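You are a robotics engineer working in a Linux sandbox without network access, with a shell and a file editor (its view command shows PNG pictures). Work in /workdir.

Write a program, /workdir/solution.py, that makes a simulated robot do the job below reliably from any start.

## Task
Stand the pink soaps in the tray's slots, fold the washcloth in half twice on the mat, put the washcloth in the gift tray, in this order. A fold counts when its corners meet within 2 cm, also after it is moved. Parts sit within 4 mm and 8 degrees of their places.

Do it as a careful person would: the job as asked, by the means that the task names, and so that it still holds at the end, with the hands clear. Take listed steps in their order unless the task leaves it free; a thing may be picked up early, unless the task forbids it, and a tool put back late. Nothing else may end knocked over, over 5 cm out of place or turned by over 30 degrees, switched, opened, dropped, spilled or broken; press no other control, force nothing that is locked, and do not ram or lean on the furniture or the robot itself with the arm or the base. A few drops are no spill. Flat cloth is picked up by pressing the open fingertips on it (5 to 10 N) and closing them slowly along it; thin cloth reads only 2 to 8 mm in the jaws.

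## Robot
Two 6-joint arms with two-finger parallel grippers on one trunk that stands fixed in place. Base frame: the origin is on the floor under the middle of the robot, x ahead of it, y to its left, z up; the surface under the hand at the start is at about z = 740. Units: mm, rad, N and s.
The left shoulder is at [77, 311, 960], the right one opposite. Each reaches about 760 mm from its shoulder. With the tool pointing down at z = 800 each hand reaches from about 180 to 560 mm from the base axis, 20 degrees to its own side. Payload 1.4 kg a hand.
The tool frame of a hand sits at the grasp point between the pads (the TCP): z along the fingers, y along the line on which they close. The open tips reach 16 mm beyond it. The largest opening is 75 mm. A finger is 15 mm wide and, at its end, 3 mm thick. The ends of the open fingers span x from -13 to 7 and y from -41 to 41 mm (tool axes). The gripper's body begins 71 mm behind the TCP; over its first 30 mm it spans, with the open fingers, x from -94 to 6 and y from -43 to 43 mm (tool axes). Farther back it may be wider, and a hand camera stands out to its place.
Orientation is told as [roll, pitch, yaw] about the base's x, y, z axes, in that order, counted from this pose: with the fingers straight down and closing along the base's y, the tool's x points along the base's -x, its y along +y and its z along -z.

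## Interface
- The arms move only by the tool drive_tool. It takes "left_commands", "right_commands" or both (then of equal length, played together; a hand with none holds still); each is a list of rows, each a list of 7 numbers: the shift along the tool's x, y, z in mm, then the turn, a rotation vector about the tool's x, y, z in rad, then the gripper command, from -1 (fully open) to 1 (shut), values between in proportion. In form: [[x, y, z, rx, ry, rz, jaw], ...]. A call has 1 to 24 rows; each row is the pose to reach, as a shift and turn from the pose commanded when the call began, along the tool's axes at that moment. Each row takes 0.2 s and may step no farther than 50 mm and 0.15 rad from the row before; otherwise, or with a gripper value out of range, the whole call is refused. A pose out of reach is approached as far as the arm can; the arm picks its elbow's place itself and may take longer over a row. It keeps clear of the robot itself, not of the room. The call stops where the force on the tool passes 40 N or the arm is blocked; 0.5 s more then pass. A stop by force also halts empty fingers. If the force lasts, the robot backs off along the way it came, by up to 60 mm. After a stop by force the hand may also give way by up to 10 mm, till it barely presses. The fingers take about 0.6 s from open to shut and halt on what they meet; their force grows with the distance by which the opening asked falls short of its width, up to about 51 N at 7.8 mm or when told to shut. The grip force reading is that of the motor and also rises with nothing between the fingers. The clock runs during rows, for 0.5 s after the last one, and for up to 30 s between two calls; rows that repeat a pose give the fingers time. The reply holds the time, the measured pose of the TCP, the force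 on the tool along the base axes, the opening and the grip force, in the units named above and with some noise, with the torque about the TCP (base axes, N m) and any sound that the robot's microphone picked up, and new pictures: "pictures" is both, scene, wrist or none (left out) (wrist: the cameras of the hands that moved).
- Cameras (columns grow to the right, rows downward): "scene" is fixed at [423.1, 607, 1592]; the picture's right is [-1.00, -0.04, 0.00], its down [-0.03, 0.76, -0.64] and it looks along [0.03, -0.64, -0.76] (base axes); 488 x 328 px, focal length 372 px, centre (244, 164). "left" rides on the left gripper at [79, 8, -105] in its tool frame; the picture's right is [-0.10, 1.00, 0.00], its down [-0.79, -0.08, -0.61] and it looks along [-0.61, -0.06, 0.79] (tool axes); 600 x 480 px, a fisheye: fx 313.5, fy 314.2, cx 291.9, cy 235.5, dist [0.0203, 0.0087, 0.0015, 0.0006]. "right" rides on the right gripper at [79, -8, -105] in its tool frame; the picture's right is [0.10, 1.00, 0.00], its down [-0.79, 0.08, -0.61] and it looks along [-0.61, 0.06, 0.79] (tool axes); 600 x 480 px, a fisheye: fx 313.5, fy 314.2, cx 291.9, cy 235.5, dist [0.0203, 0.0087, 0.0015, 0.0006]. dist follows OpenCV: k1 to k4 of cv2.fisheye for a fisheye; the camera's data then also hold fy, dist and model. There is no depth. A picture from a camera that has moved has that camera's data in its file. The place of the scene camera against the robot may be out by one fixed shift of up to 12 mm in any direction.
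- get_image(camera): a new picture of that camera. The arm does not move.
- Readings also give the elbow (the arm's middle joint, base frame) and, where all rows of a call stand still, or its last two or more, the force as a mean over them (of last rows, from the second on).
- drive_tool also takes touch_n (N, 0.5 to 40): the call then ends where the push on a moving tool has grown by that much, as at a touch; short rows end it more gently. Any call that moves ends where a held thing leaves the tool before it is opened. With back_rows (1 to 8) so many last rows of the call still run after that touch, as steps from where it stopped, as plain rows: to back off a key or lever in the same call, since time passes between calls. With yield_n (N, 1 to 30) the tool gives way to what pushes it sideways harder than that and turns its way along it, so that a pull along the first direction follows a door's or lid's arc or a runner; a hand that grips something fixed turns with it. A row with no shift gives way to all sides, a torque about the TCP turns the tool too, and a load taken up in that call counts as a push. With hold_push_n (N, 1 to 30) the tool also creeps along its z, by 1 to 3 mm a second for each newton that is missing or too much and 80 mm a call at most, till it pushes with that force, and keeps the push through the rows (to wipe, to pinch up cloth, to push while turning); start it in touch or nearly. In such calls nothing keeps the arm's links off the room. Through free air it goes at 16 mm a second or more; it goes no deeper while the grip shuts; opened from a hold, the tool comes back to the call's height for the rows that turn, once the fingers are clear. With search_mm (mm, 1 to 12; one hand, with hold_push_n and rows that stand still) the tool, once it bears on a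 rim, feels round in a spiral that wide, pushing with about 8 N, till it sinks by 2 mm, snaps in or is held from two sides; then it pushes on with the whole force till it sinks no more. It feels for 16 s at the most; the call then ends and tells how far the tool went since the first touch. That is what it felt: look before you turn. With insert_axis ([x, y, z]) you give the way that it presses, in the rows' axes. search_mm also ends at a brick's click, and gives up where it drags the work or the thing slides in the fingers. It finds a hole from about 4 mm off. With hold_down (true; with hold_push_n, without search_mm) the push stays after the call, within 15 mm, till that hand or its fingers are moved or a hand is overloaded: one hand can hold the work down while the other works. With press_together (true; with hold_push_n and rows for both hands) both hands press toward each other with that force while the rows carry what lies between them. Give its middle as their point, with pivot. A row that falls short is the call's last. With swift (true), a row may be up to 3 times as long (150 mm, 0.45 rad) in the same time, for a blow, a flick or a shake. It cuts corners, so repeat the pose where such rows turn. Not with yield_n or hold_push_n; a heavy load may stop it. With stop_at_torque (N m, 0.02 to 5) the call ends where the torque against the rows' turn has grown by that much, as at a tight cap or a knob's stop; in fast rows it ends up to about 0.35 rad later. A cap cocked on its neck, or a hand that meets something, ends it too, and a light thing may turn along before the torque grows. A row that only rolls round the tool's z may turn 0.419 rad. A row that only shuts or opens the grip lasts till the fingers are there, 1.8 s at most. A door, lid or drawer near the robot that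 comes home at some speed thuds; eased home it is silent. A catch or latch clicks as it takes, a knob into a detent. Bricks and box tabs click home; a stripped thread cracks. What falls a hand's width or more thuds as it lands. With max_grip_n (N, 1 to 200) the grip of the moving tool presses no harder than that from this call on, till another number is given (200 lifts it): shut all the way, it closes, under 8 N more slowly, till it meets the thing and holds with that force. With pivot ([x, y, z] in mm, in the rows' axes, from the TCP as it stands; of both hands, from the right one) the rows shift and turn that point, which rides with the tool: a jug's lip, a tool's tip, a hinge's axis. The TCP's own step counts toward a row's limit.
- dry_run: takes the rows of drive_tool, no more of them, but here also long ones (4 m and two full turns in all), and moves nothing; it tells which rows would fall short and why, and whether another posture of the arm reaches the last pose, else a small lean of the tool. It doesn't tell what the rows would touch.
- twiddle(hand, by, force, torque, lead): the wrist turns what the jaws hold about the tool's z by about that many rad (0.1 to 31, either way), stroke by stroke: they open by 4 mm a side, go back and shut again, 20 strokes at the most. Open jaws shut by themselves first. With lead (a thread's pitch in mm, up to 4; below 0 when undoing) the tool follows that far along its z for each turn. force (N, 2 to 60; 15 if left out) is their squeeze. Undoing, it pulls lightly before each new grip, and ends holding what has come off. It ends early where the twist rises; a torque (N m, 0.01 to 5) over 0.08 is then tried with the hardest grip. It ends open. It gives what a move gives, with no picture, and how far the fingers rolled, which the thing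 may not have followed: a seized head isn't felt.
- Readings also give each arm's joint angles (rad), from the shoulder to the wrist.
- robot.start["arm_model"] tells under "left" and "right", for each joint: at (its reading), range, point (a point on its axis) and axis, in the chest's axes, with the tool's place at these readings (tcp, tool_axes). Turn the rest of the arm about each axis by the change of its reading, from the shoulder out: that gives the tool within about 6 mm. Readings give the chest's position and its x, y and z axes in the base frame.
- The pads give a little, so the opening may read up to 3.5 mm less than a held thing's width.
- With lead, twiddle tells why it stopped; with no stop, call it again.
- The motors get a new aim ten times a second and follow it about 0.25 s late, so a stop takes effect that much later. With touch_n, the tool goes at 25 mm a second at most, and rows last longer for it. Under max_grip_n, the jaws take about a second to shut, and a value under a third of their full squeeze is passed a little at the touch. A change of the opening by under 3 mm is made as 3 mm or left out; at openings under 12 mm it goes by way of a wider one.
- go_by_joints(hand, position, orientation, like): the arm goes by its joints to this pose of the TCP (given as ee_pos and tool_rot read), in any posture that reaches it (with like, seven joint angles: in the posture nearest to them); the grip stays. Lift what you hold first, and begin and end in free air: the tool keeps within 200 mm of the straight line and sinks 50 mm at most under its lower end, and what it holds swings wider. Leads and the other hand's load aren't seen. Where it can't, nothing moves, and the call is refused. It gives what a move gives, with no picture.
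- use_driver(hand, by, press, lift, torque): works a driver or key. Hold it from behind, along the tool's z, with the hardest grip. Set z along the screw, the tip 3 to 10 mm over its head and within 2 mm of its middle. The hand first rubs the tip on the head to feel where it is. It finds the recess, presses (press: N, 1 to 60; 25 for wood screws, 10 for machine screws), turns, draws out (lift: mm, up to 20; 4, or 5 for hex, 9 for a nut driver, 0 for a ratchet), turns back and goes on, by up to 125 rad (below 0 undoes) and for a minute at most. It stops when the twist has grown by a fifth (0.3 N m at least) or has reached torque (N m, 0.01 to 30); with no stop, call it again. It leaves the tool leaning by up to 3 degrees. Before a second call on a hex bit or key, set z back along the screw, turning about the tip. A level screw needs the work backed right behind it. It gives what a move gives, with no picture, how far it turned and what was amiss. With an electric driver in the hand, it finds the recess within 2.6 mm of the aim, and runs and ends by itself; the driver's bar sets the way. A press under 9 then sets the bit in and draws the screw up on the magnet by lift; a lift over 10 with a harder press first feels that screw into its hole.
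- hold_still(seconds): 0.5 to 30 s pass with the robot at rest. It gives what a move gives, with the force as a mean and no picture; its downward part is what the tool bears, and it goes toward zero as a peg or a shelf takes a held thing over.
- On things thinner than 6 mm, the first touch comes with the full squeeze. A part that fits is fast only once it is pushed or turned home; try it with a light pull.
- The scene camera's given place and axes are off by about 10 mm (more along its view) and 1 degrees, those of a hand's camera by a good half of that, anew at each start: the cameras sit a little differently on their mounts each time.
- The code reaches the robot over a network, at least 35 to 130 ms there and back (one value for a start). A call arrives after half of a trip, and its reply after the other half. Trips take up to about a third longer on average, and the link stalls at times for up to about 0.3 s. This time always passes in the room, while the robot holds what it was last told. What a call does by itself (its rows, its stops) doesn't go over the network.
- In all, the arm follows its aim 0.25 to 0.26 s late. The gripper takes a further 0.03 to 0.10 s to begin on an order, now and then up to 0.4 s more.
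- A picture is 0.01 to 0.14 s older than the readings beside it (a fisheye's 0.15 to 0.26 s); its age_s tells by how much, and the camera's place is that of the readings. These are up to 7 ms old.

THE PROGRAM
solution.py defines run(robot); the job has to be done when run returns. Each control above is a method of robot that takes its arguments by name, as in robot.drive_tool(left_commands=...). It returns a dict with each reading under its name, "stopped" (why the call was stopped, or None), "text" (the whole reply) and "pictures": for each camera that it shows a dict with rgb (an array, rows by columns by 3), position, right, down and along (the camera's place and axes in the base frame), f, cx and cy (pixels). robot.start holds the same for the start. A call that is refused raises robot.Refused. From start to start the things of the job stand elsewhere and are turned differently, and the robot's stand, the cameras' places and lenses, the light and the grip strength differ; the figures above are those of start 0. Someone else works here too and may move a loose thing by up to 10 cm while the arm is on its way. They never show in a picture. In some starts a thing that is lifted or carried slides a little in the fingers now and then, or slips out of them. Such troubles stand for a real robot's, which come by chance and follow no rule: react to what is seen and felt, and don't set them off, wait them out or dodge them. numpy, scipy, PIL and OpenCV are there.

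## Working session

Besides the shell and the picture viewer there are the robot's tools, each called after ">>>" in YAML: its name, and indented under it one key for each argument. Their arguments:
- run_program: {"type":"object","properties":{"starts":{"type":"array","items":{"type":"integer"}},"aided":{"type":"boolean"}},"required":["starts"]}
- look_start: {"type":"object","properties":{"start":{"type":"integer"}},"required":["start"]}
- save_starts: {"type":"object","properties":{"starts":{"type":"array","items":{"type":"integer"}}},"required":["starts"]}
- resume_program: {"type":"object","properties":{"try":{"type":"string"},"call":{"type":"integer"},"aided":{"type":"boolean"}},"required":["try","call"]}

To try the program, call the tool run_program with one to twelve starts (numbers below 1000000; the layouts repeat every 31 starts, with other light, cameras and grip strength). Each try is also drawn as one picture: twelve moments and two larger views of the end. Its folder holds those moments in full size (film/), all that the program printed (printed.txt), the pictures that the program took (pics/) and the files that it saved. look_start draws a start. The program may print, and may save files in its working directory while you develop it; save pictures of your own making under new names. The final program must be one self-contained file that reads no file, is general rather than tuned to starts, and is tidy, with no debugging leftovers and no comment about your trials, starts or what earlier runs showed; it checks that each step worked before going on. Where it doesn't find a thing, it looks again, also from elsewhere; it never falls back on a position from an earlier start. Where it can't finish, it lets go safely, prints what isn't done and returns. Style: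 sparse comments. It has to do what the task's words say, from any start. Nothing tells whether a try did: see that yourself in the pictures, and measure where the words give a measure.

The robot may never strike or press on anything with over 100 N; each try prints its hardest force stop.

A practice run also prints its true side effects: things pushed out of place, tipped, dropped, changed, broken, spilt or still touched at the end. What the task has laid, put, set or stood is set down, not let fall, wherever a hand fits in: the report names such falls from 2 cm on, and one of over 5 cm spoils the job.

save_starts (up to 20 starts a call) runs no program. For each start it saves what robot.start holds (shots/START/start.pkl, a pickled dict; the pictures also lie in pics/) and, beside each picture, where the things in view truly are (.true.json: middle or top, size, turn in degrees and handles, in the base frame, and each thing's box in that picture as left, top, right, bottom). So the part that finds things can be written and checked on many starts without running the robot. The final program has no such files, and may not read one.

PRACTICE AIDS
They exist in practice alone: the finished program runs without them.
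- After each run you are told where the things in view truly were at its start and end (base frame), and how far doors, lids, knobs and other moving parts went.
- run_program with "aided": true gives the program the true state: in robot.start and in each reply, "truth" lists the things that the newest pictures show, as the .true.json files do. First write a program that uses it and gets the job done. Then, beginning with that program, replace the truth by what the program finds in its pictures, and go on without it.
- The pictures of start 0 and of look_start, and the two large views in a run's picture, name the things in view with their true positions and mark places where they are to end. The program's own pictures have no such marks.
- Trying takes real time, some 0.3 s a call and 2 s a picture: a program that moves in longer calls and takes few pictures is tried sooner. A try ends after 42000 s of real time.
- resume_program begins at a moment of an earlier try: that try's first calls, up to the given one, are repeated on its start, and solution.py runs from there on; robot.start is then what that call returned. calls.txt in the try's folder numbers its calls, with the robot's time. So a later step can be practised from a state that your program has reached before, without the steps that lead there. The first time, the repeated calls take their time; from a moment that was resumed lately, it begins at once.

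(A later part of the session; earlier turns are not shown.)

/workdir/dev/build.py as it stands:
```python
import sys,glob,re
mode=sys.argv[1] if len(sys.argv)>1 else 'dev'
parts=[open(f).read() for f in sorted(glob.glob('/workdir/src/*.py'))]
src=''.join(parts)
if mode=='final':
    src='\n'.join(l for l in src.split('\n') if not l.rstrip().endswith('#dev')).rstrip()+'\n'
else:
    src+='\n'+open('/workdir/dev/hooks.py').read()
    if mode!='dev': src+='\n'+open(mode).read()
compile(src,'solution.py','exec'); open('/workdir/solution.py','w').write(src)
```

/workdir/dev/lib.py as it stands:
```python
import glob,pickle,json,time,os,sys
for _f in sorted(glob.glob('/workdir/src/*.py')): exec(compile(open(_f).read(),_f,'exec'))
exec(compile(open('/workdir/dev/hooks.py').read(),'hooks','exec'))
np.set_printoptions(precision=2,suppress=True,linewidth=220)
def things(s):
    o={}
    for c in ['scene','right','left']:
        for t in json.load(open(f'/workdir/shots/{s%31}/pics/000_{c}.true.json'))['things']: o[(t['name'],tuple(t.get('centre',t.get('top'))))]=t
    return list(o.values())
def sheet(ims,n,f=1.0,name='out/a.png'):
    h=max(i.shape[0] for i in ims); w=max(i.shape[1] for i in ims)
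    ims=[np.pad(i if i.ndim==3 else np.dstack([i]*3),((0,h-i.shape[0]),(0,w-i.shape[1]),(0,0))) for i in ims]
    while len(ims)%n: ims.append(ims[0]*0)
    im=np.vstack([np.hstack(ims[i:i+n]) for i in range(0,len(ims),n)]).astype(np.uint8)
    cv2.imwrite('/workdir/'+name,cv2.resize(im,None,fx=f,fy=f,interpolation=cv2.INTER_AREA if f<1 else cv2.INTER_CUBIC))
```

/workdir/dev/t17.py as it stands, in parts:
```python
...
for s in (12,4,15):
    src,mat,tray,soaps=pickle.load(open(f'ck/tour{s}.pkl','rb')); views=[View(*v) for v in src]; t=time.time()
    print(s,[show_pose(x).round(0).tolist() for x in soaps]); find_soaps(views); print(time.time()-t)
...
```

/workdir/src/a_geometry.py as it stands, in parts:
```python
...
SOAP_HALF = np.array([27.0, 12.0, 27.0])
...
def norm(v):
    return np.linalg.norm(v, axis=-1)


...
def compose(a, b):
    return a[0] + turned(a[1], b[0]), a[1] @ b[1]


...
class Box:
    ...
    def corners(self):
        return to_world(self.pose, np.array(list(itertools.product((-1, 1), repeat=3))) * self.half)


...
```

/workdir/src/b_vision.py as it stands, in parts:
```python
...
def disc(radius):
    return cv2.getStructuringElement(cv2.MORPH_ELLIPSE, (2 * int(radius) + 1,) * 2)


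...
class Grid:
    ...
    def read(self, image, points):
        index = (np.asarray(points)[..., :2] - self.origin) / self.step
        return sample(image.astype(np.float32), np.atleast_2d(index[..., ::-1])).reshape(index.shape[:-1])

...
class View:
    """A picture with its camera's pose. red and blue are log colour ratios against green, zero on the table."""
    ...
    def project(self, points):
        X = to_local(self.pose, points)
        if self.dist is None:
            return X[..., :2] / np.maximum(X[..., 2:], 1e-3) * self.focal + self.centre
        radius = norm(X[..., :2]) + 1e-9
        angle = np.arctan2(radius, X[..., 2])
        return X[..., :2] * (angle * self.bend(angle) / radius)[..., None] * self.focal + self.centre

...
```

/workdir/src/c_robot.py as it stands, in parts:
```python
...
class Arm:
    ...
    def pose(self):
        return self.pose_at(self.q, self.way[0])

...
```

```bash
cd /workdir; cat runs/032_start0/log.txt | cut -c1-220; ls runs/032_start0/ | tr '\n' ' '
```

```text
[12 13s] tray [ 530.03 -297.41  741.66  -12.49] 955 1046 []
[21 29s]   soap [518.15 153.03 766.25] 162.58 True 479 1188 0.95
[21 29s]   soap [534.18 206.72 765.96] -4.49 True 475 1165 0.93
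[21 29s]   soap [365.9  191.35 767.25] 145.24 True 451 1020 0.84
[25 38s]   soap [518.6  153.1  766.55] 162.24 True 664 1547 0.96
[25 38s]   soap [534.18 206.59 766.04] -4.87 True 656 1561 0.94
[25 38s]   soap [366.64 191.34 767.42] 145.47 True 551 1215 0.85
[30 51s]   soap [518.64 153.11 767.49] -18.11 True 823 1824 0.96
[30 51s]   soap [341.53 285.25 768.66] 67.32 True 720 1413 0.80
[30 51s]   soap [533.98 206.52 766.74] -4.86 True 701 1781 0.94
[30 51s]   soap [366.52 191.24 767.75] 144.75 True 678 1414 0.86
[30 51s] PICK slot 3 0.90 right [341.53 285.25 768.66  67.32] 24.00 45.00
[32 60s] hover [ 0.63 -0.22 -1.06 -0.43 -0.17 -1.67] 146 198 1.00
[33 62s]    settle [ 0.44  0.52  2.23 -0.   -0.27  0.07]
[35 66s] gripped 23.50 [-1.58  0.5  -0.32  0.04 -0.1   0.  ]
[36 66s] held [-0.29  0.49  0.64  0.14 -3.58 -0.03] 70 96 [0.27 0.57 0.3 ] [0.67 0.36 0.53]
[37 68s] PLACE [ 637.87 -244.72  774.48  -12.49] True
[39 72s] held [ 0.34 -0.25 -2.54  0.14  6.72  0.05] 66 91 [0.61 0.25 0.35] [0.32 0.59 0.53]
[39 72s] slot [-2.15  0.21 -0.5  -0.04 -0.18 -0.06] 254 284 [0.2  0.16 0.24] [0.09 0.12 0.13]
[40 75s]    settle [-2.22  1.91 -2.42  0.16  0.73  0.57]
[41 76s]    settle [-0.59 -0.04  1.55 -0.03 -0.16 -0.12]
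[42 78s] entering [ 2.26  0.52 16.    0.11 -0.63 -0.18] [ 0.2 -0.3  0.3]
[43 79s] seated [ 1.13 -0.1  -1.69  0.11 -0.42 -0.47] [1.6 0.  3.2]
[45 83s] PICK slot 2 2.69 left [518.64 153.11 767.49 -18.11] 24.00 20.00
[48 90s] hover [ 1.58  0.23 -2.01 -0.46  0.16 -0.78] 154 198 1.00
[49 92s]    settle [-0.07 -0.03  0.81 -0.27 -0.06 -0.14]
[51 96s] gripped 23.50 [ 1.25 -0.45 -1.38  0.07 -0.12 -0.12]
[52 96s] held [ 0.71  0.26 -0.66  0.14  2.8  -0.09] 70 99 [0.34 0.27 0.62] [0.75 1.66 0.53]
[53 98s] PLACE [ 354.4  -160.44  769.    -90.  ] False
[55 102s] held [-0.85 -0.76  2.23 -0.29  1.41  0.06] 75 96 [0.25 0.39 0.59] [1.51 0.35 0.51]
[57 104s] stood [-1.64 -3.29  1.32 -0.41  0.68 -0.34]
[59 108s] PICK slot 2 0.39 right [ 351.1  -158.8   769.     89.66] 24.00 25.00
[62 117s] hover [-2.7  -0.54 -3.55 -0.54  0.1   1.87] 80 198 1.00
[63 119s]    settle [ 1.07  0.82  0.38  0.15 -0.11  0.23]
[65 123s] gripped 23.50 [-0.51  0.7   1.53 -0.06 -0.08  0.11]
[66 123s] held [ 3.49  0.7  -0.3  -0.18 -2.4  -0.12] 36 100 [0.38 1.27 1.04] [3.04 0.54 0.55]
[67 125s] PLACE [ 627.07 -293.53  774.11  -12.49] True
[69 129s] held [ 2.91 -0.47 -0.    0.08  5.4   0.01] 43 90 [0.65 0.28 0.78] [0.43 1.55 0.52]
[69 129s] slot [-1.63 -0.83 -0.01 -0.13 -0.22  0.03] 198 298 [0.2  0.18 0.23] [0.12 0.15 0.14]
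[70 132s]    settle [-2.3   1.02 -2.24  0.14  0.57  0.35]
[71 134s]    settle [ 1.55  1.63  1.37 -0.13 -0.21 -0.08]
[72 136s]    settle [ 0.15 -0.54  0.81 -0.02  0.01 -0.08]
[73 137s] entering [ 1.42 -0.07 14.81  0.22 -0.35 -0.24] [-0.6 -0.3  1.7]
[74 138s] seated [ 1.73  0.25 -2.43  0.3  -0.33 -0.39] [-2.5  0.8  1.7]
[76 142s] PICK slot 1 2.69 left [533.98 206.52 766.74  -4.86] 24.00 20.00
[79 149s] hover [-0.04  0.45 -6.19  0.09 -0.08 -2.25] 137 198 1.00
[80 150s]    settle [ 0.83 -0.31  0.81 -0.   -0.11  0.02]
[82 154s] gripped 23.50 [ 1.22 -1.09  1.22  0.    0.21 -0.01]
[83 154s] held [ 2.03  0.52  3.58  0.03  4.2  -0.16] 64 88 [0.39 0.26 0.57] [0.42 1.42 0.52]
[84 156s] PLACE [ 354.4  -160.44  769.    -90.  ] False
[86 160s] held [-0.   -1.63  0.49  0.08  7.22  0.27] 51 80 [0.25 0.57 0.56] [1.04 0.43 0.52]
[88 163s] stood [-4.55 -1.53  1.64 -0.64  0.89  0.03]
[90 166s] PICK slot 1 0.39 right [ 352.87 -155.89  769.     90.02] 24.00 25.00
[93 176s] hover [-0.69 -1.34 -3.77 -0.57  0.09  1.05] 97 198 0.99
[94 178s]    settle [-1.25  0.2  -1.22  0.41  0.02  0.11]
[96 182s] gripped 23.50 [ 0.16  1.12  1.16 -0.09 -0.23  0.09]
[97 182s] held [ 0.73  0.6   0.26 -0.24 -4.74 -0.1 ] 43 106 [0.31 0.75 0.76] [2.35 0.5  0.55]
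[98 184s] PLACE [ 616.26 -342.35  773.75  -12.49] True
[100 188s] held [ 1.19  0.1   1.34  0.02  3.82 -0.04] 59 98 [0.38 0.24 0.58] [0.35 1.48 0.51]
[100 188s] slot [-0.23  0.6  -0.13 -0.16 -0.21 -0.59] 140 302 [0.29 0.2  0.24] [0.14 0.17 0.16]
[101 191s]    settle [-1.32  0.73 -0.98  0.1   0.34  0.31]
[102 192s]    settle [-0.99 -0.25 -0.98 -0.12  0.44 -0.16]
[103 194s]    settle [-0.46  0.56 -1.99  0.31  0.16 -0.11]
[104 196s]    settle [ 1.71  0.18  2.26  0.16 -0.45 -0.05]
[105 198s] entering [ 1.01  0.75 15.06  0.25 -0.27 -0.02] [ 0.4 -0.2  1. ]
[106 199s] seated [-0.1   0.88 -2.09 -0.14 -0.04 -0.1 ] [ 1.4 -0.9  4.5]
[108 202s] PICK slot 0 2.69 left [366.52 191.24 767.75 -35.25] 24.00 20.00
[111 209s] hover [-0.67 -1.38 -3.48 -0.79  0.12 -0.85] 136 198 1.00
[112 211s]    settle [-0.44  0.91 -0.69 -0.02  0.31 -0.1 ]
[114 215s] gripped 23.50 [ 2.08 -0.61  1.73  0.1   0.4  -0.15]
[115 215s] held [ 2.11  0.32  0.69 -0.02  6.02  0.02] 57 86 [0.38 0.37 0.63] [0.95 1.14 0.53]
[116 217s] PLACE [ 354.4  -160.44  769.    -90.  ] False
[118 220s] held [ 0.78 -0.92  0.98  0.22  2.36  0.14] 57 85 [0.25 0.53 0.55] [1.13 0.43 0.52]
[120 223s] stood [-4.69 -2.46  1.93 -0.57  0.8  -0.02]
[122 226s] PICK slot 0 0.39 right [ 351.94 -155.74  769.     89.97] 24.00 25.00
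[125 236s] hover [-0.32 -0.75 -3.49 -0.5  -0.    0.9 ] 94 198 1.00
[126 238s]    settle [0.01 2.24 0.13 0.06 0.13 0.05]
[127 239s]    settle [ 0.55 -1.69 -0.57  0.33 -0.02  0.03]
[128 241s]    settle [ 0.21  0.43 -0.86 -0.28 -0.05 -0.11]
[130 245s] gripped 23.50 [0.1  0.04 0.97 0.09 0.29 0.07]
[131 245s] held [ 0.44  0.87  0.66 -0.04 -2.67 -0.16] 41 104 [0.32 0.82 0.86] [2.48 0.5  0.55]
[132 247s] PLACE [ 605.45 -391.16  773.38  -12.49] True
[134 251s] held [ 1.52 -0.52  0.4   0.3   1.88  0.01] 53 99 [0.44 0.25 0.66] [0.42 1.73 0.51]
[134 251s] slot [-1.36 -0.36 -0.53 -0.07  0.02 -0.2 ] 93 295 [0.4  0.22 0.36] [0.16 0.22 0.19]
[135 253s]    settle [-1.29  0.68 -5.39  0.24  0.72  0.38]
[136 255s]    settle [-0.9   2.51  1.53 -0.13 -0.08 -0.28]
[137 257s]    settle [ 0.76 -1.1   2.75 -0.01 -0.42  0.1 ]
[138 259s]    settle [ 0.81 -0.47  1.44  0.17 -0.03 -0.13]
[139 260s] entering [ 1.62  0.83 15.23  0.19 -0.29 -0.02] [0.8 0.1 1.3]
[140 261s] seated [ 1.2   0.33 -1.61 -0.06 -0.14 -0.18] [-1.5  0.4  3.5]
[150 278s] tray [ 528.16 -296.48  741.63  167.31] 369 1062 []
[151 280s] SURPRISE no more soaps were found
[158 290s] tray [ 527.46 -297.59  741.73  167.66] 336 1054 []
[167 306s]   soap [ 603.65 -392.72  770.86] -13.99 True 291 756 0.87
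[167 306s]   soap [ 615.63 -342.53  769.83] -11.66 True 270 756 0.88
[167 306s]   soap [ 628.63 -292.47  763.37] -12.18 True 224 745 0.86
[167 306s]   soap [ 637.47 -244.16  771.37] 167.24 True 186 695 0.80
[167 306s] PICK slot 0 0.39 right [ 603.65 -392.72  770.86  -13.99] 24.00 25.00
[170 316s] hover [ 0.32  0.66 -0.68  0.15  0.14  0.42] 107 198 0.94
[171 317s]    settle [-0.59  0.13  1.34  0.14 -0.14  0.1 ]
[173 321s] gripped 23.50 [ 0.82  0.91  1.83 -0.03 -0.09  0.17]
[174 321s] held [-5.04 -0.87  3.42  0.13 -1.33  0.12] 32 102 [0.93 0.3  1.39] [0.97 3.99 0.55]
[175 323s] PLACE [ 451.27 -204.48  773.53  -12.34] True
[177 326s] held [ 5.75  1.02 -0.74  0.12  2.3  -0.09] 66 94 [0.43 0.23 0.55] [0.36 1.35 0.52]
[177 326s] slot [ 0.21 -0.97  0.2   0.06 -0.38 -0.28] 125 361 [0.18 0.19 0.34] [0.2  0.12 0.11]
[178 328s]    settle [-1.4   0.17 -2.27 -0.16  0.6   0.09]
[179 330s]    settle [-1.75  0.1  -1.25  0.1  -0.02  0.1 ]
[180 332s]    settle [-0.05  0.42  0.05 -0.    0.13 -0.03]
[181 333s] entering [ 0.66  0.95 13.85  0.06 -0.   -0.03] [-0.3 -0.7  1.6]
[182 334s] seated [-1.57 -0.85 -1.42 -0.34  0.21 -0.11] [-3.5 -2.4  4.7]
[184 338s] PICK slot 1 0.44 right [ 615.63 -342.53  769.83  -11.66] 24.00 25.00
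[186 342s] hover [-0.1   0.5  -1.14 -0.23  0.1  -1.  ] 84 198 0.93
[187 344s]    settle [ 0.99 -0.29  1.81  0.14 -0.15 -0.06]
[189 347s] gripped 23.50 [-0.71 -0.08  1.14  0.16  0.02  0.28]
[190 347s] held [-0.    0.56  2.43 -0.06 -3.06 -0.1 ] 33 105 [1.56 0.26 1.11] [0.68 3.23 0.55]
[191 349s] PLACE [ 440.59 -253.32  773.03  -12.34] True
[193 352s] held [-0.12  0.52  0.48  0.21  1.59 -0.03] 58 103 [0.4  0.23 0.64] [0.37 1.72 0.51]
[193 352s] slot [ 0.51 -1.42  0.05  0.02 -0.36 -0.11] 128 362 [0.16 0.17 0.19] [0.19 0.13 0.09]
[194 354s]    settle [-1.47 -0.32 -2.73  0.19  0.43 -0.02]
[195 356s]    settle [-0.34  0.17  0.54 -0.31  0.24  0.18]
[196 357s] entering [-0.11  0.55 13.9  -0.23 -0.05  0.21] [0.6 0.  1.4]
[197 359s] seated [-0.87  0.07 -2.27 -0.43 -0.01 -0.02] [-3.2 -1.7  2.3]
[199 362s] PICK slot 2 0.49 right [ 637.47 -244.16  771.37  -12.76] 24.00 30.00
[201 366s] hover [-0.54 -1.14 -0.82 -0.04  0.11 -0.31] 101 198 0.94
[202 368s]    settle [ 1.37  0.31 -0.4   0.11 -0.05  0.17]
[204 372s] gripped 23.50 [ 0.82  0.1   1.44  0.01 -0.08  0.14]
[205 372s] held [ 0.27  0.65  2.51 -0.03 -1.23 -0.08] 31 93 [0.98 0.28 1.51] [1.01 4.21 0.55]
[206 374s] PLACE [ 429.92 -302.17  772.54  -12.34] True
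[208 377s] held [ 0.21  0.03  0.28 -0.02  1.6   0.01] 59 91 [0.67 0.24 0.64] [0.48 1.31 0.52]
[208 377s] slot [-0.46  0.22 -0.31  0.14 -0.36 -0.31] 137 372 [0.21 0.18 0.2 ] [0.16 0.11 0.08]
[209 379s]    settle [-2.65  0.05 -2.04  0.11  0.58  0.12]
[210 381s]    settle [ 0.57  0.42  1.    0.15  0.27 -0.02]
[211 383s]    settle [ 0.5  -0.32 -1.06 -0.27 -0.08  0.02]
[212 384s] entering [ 0.16  0.07 11.88 -0.23 -0.09 -0.01] [-0.3 -0.4  0.8]
[213 386s] seated [-2.05 -0.22 -1.79 -0.21  0.21 -0.25] [-1.3 -0.3  5.7]
calls.txt d002_tray.jpg d003_soap.jpg d004_soap.jpg d005_soap.jpg d006_soap.jpg d007_soap.jpg d008_soap.jpg d009_soap.jpg d010_soap.jpg d011_soap.jpg d012_soap.jpg d013_soap.jpg d014_soap.jpg d015_soap.jpg d016_soap.jpg d017_soap.jpg d018_soap.jpg d019_soap.jpg d020_soap.jpg d021_soap.jpg d022_soap.jpg d023_soap.jpg d024_soap.jpg d025_soap.jpg d026_soap.jpg d027_soap.jpg d028_soap.jpg d029_soap.jpg d030_soap.jpg d031_soap.jpg d032_soap.jpg d033_soap.jpg d034_soap.jpg d036_soap.jpg d039_held.jpg d041_held.jpg d042_slot.jpg d043_soap.jpg d046_held.jpg d048_held.jpg d049_soap.jpg d052_held.jpg d054_held.jpg d055_slot.jpg d056_soap.jpg d059_held.jpg d061_held.jpg d062_soap.jpg d065_held.jpg d067_held.jpg d068_slot.jpg d069_soap.jpg d072_held.jpg d074_held.jpg d075_soap.jpg d078_held.jpg d080_held.jpg d081_slot.jpg d083_tray.jpg d085_tray.jpg d086_soap.jpg d087_soap.jpg d088_soap.jpg d089_soap.jpg d090_soap.jpg d091_soap.jpg d092_soap.jpg d093_soap.jpg d094_soap.jpg d095_soap.jpg d096_soap.jpg d098_soap.jpg d101_held.jpg d103_held.jpg d104_slot.jpg d105_soap.jpg d108_held.jpg d110_held.jpg d111_slot.jpg d112_soap.jpg d115_held.jpg d117_held.jpg d118_slot.jpg film film.png k001_tray.pkl k035_stock.pkl k037_hover.pkl k038_closed.pkl k040_over.pkl k044_hover.pkl k045_closed.pkl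 k047_over.pkl k050_hover.pkl k051_closed.pkl k053_over.pkl k057_hover.pkl k058_closed.pkl k060_over.pkl k063_hover.pkl k064_closed.pkl k066_over.pkl k070_hover.pkl k071_closed.pkl k073_over.pkl k076_hover.pkl k077_closed.pkl k079_over.pkl k082_tray.pkl k084_tray.pkl k097_stock.pkl k099_hover.pkl k100_closed.pkl k102_over.pkl k106_hover.pkl k107_closed.pkl k109_over.pkl k113_hover.pkl k114_closed.pkl k116_over.pkl log.txt pics printed.txt solution.py 
```

```bash
cd /workdir; python3 - <<'EOF'
exec(open('/workdir/dev/lib.py').read())
R='runs/032_start0/'
f=lambda n:cv2.imread(glob.glob(R+'d%03d_*.jpg'%n)[0])
ims=[cv2.resize(f(n),(520,520),interpolation=cv2.INTER_CUBIC) for n in (39,41,54,56,59,49)]
sheet(ims,3,1)
sheet([f(83)],1,1,'out/b.png')
EOF
```

```text
(no output)
```

View /workdir/out/a.png

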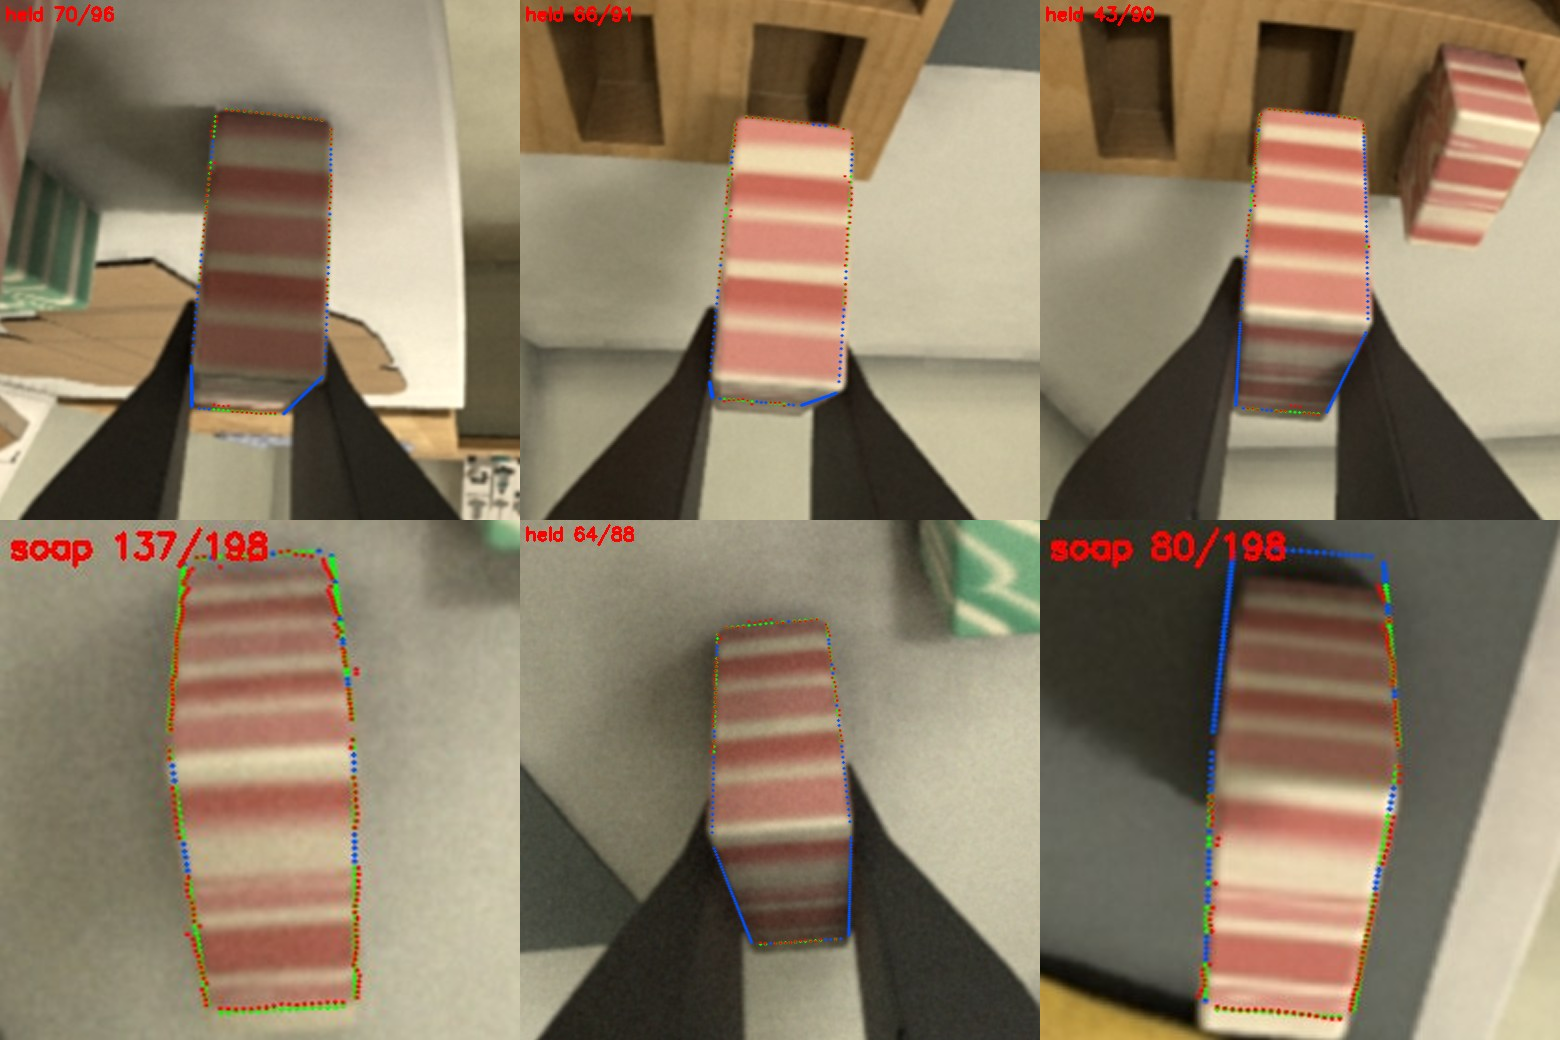

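View /workdir/out/b.png

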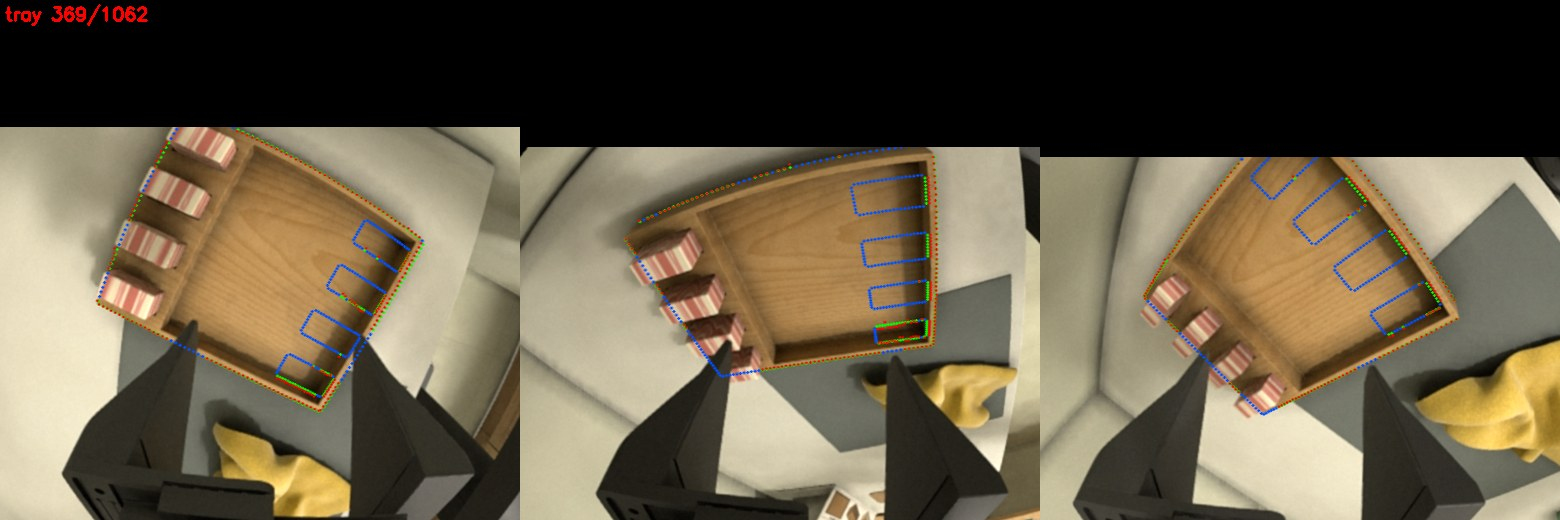

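```bash
cd /workdir; cat > dev/t18.py <<'EOF'
exec(open('/workdir/dev/lib.py').read())
sets={}
for s in (12,4,15):
    src,mat,tray,soaps=pickle.load(open(f'ck/tour{s}.pkl','rb')); sets[s]=([View(*v) for v in src],soaps)
src,tray,soaps=pickle.load(open('runs/032_start0/k035_stock.pkl','rb')); sets[0]=([View(*v) for v in src[1:]],soaps)
vs=[];
for f in sorted(glob.glob('runs/032_start0/k*_over.pkl')+glob.glob('runs/032_start0/k*_closed.pkl')):
    src,pose,ih,*_=pickle.load(open(f,'rb')); v=View(*src[0][:3]); v.soaps=[compose(pose,ih)]; vs.append(v)
sets['held']=(vs,None)
ims=[]
for k,(views,soaps) in sets.items():
    im=np.zeros((400,400,3),np.float32)
    for v in views:
        for soap in soaps or v.soaps:
            if norm(v.pose[0]-soap[0])>330: continue
            m=np.zeros(v.grey.shape,np.uint8); P=v.project(Box(soap,SOAP_HALF).corners())
            if np.abs(P).max()>2000: continue
            cv2.fillConvexPoly(m,cv2.convexHull(np.int32(P)),1)
            for c,mm in ((2,cv2.erode(m,disc(4))),(1,cv2.dilate(m,disc(12))-cv2.dilate(m,disc(5)))):
                sel=(mm>0)&(v.open>0)&(v.grey>0.1*v.level)
                np.add.at(im[...,c],(np.clip(np.int32(120-v.blue[sel]*400),0,399),np.clip(np.int32(80+v.red[sel]*400),0,399)),1)
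    im=np.uint8(np.clip(np.log1p(im)*55,0,255))
    for t in np.arange(-0.6,0.8,0.1):
        cv2.line(im,(int(80+t*400),0),(int(80+t*400),6),(255,255,255)); cv2.line(im,(0,int(120-t*400)),(6,int(120-t*400)),(255,255,255))
    cv2.drawMarker(im,(80,120),(255,255,255)); cv2.putText(im,str(k),(300,30),0,0.7,(255,255,255)); ims.append(im)
sheet(ims,5,0.8)
EOF
python3 dev/t18.py
```

```text
(no output)
```

View /workdir/out/a.png

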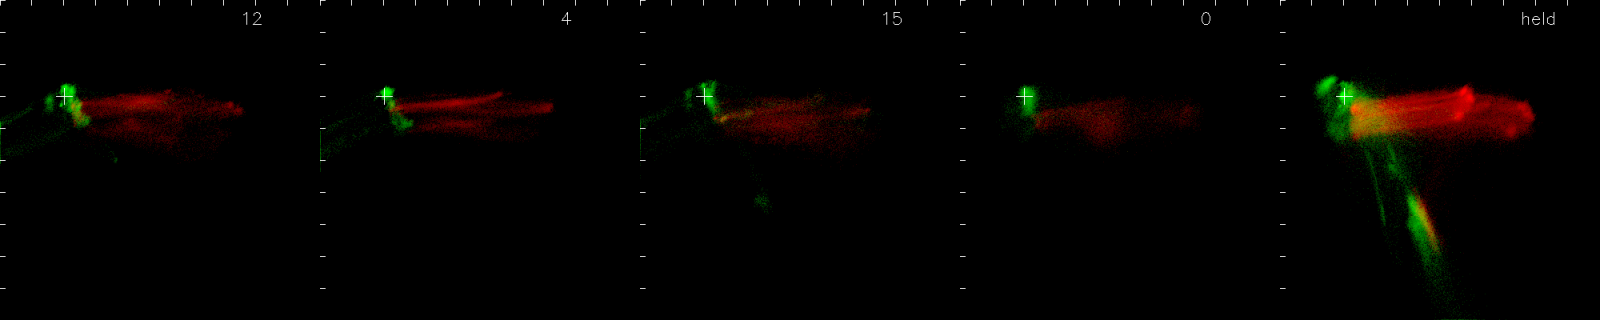

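```bash
cd /workdir; ls; wc -l src/*.py dev/hooks.py dev/build.py exp/cl.py
```

```text
ck
dev
exp
old
out
pics
runs
shots
solution.py
src
start0
  202 src/a_geometry.py
  430 src/b_vision.py
  475 src/c_robot.py
  290 src/d_soaps.py
   64 dev/hooks.py
   10 dev/build.py
  152 exp/cl.py
 1623 total
```

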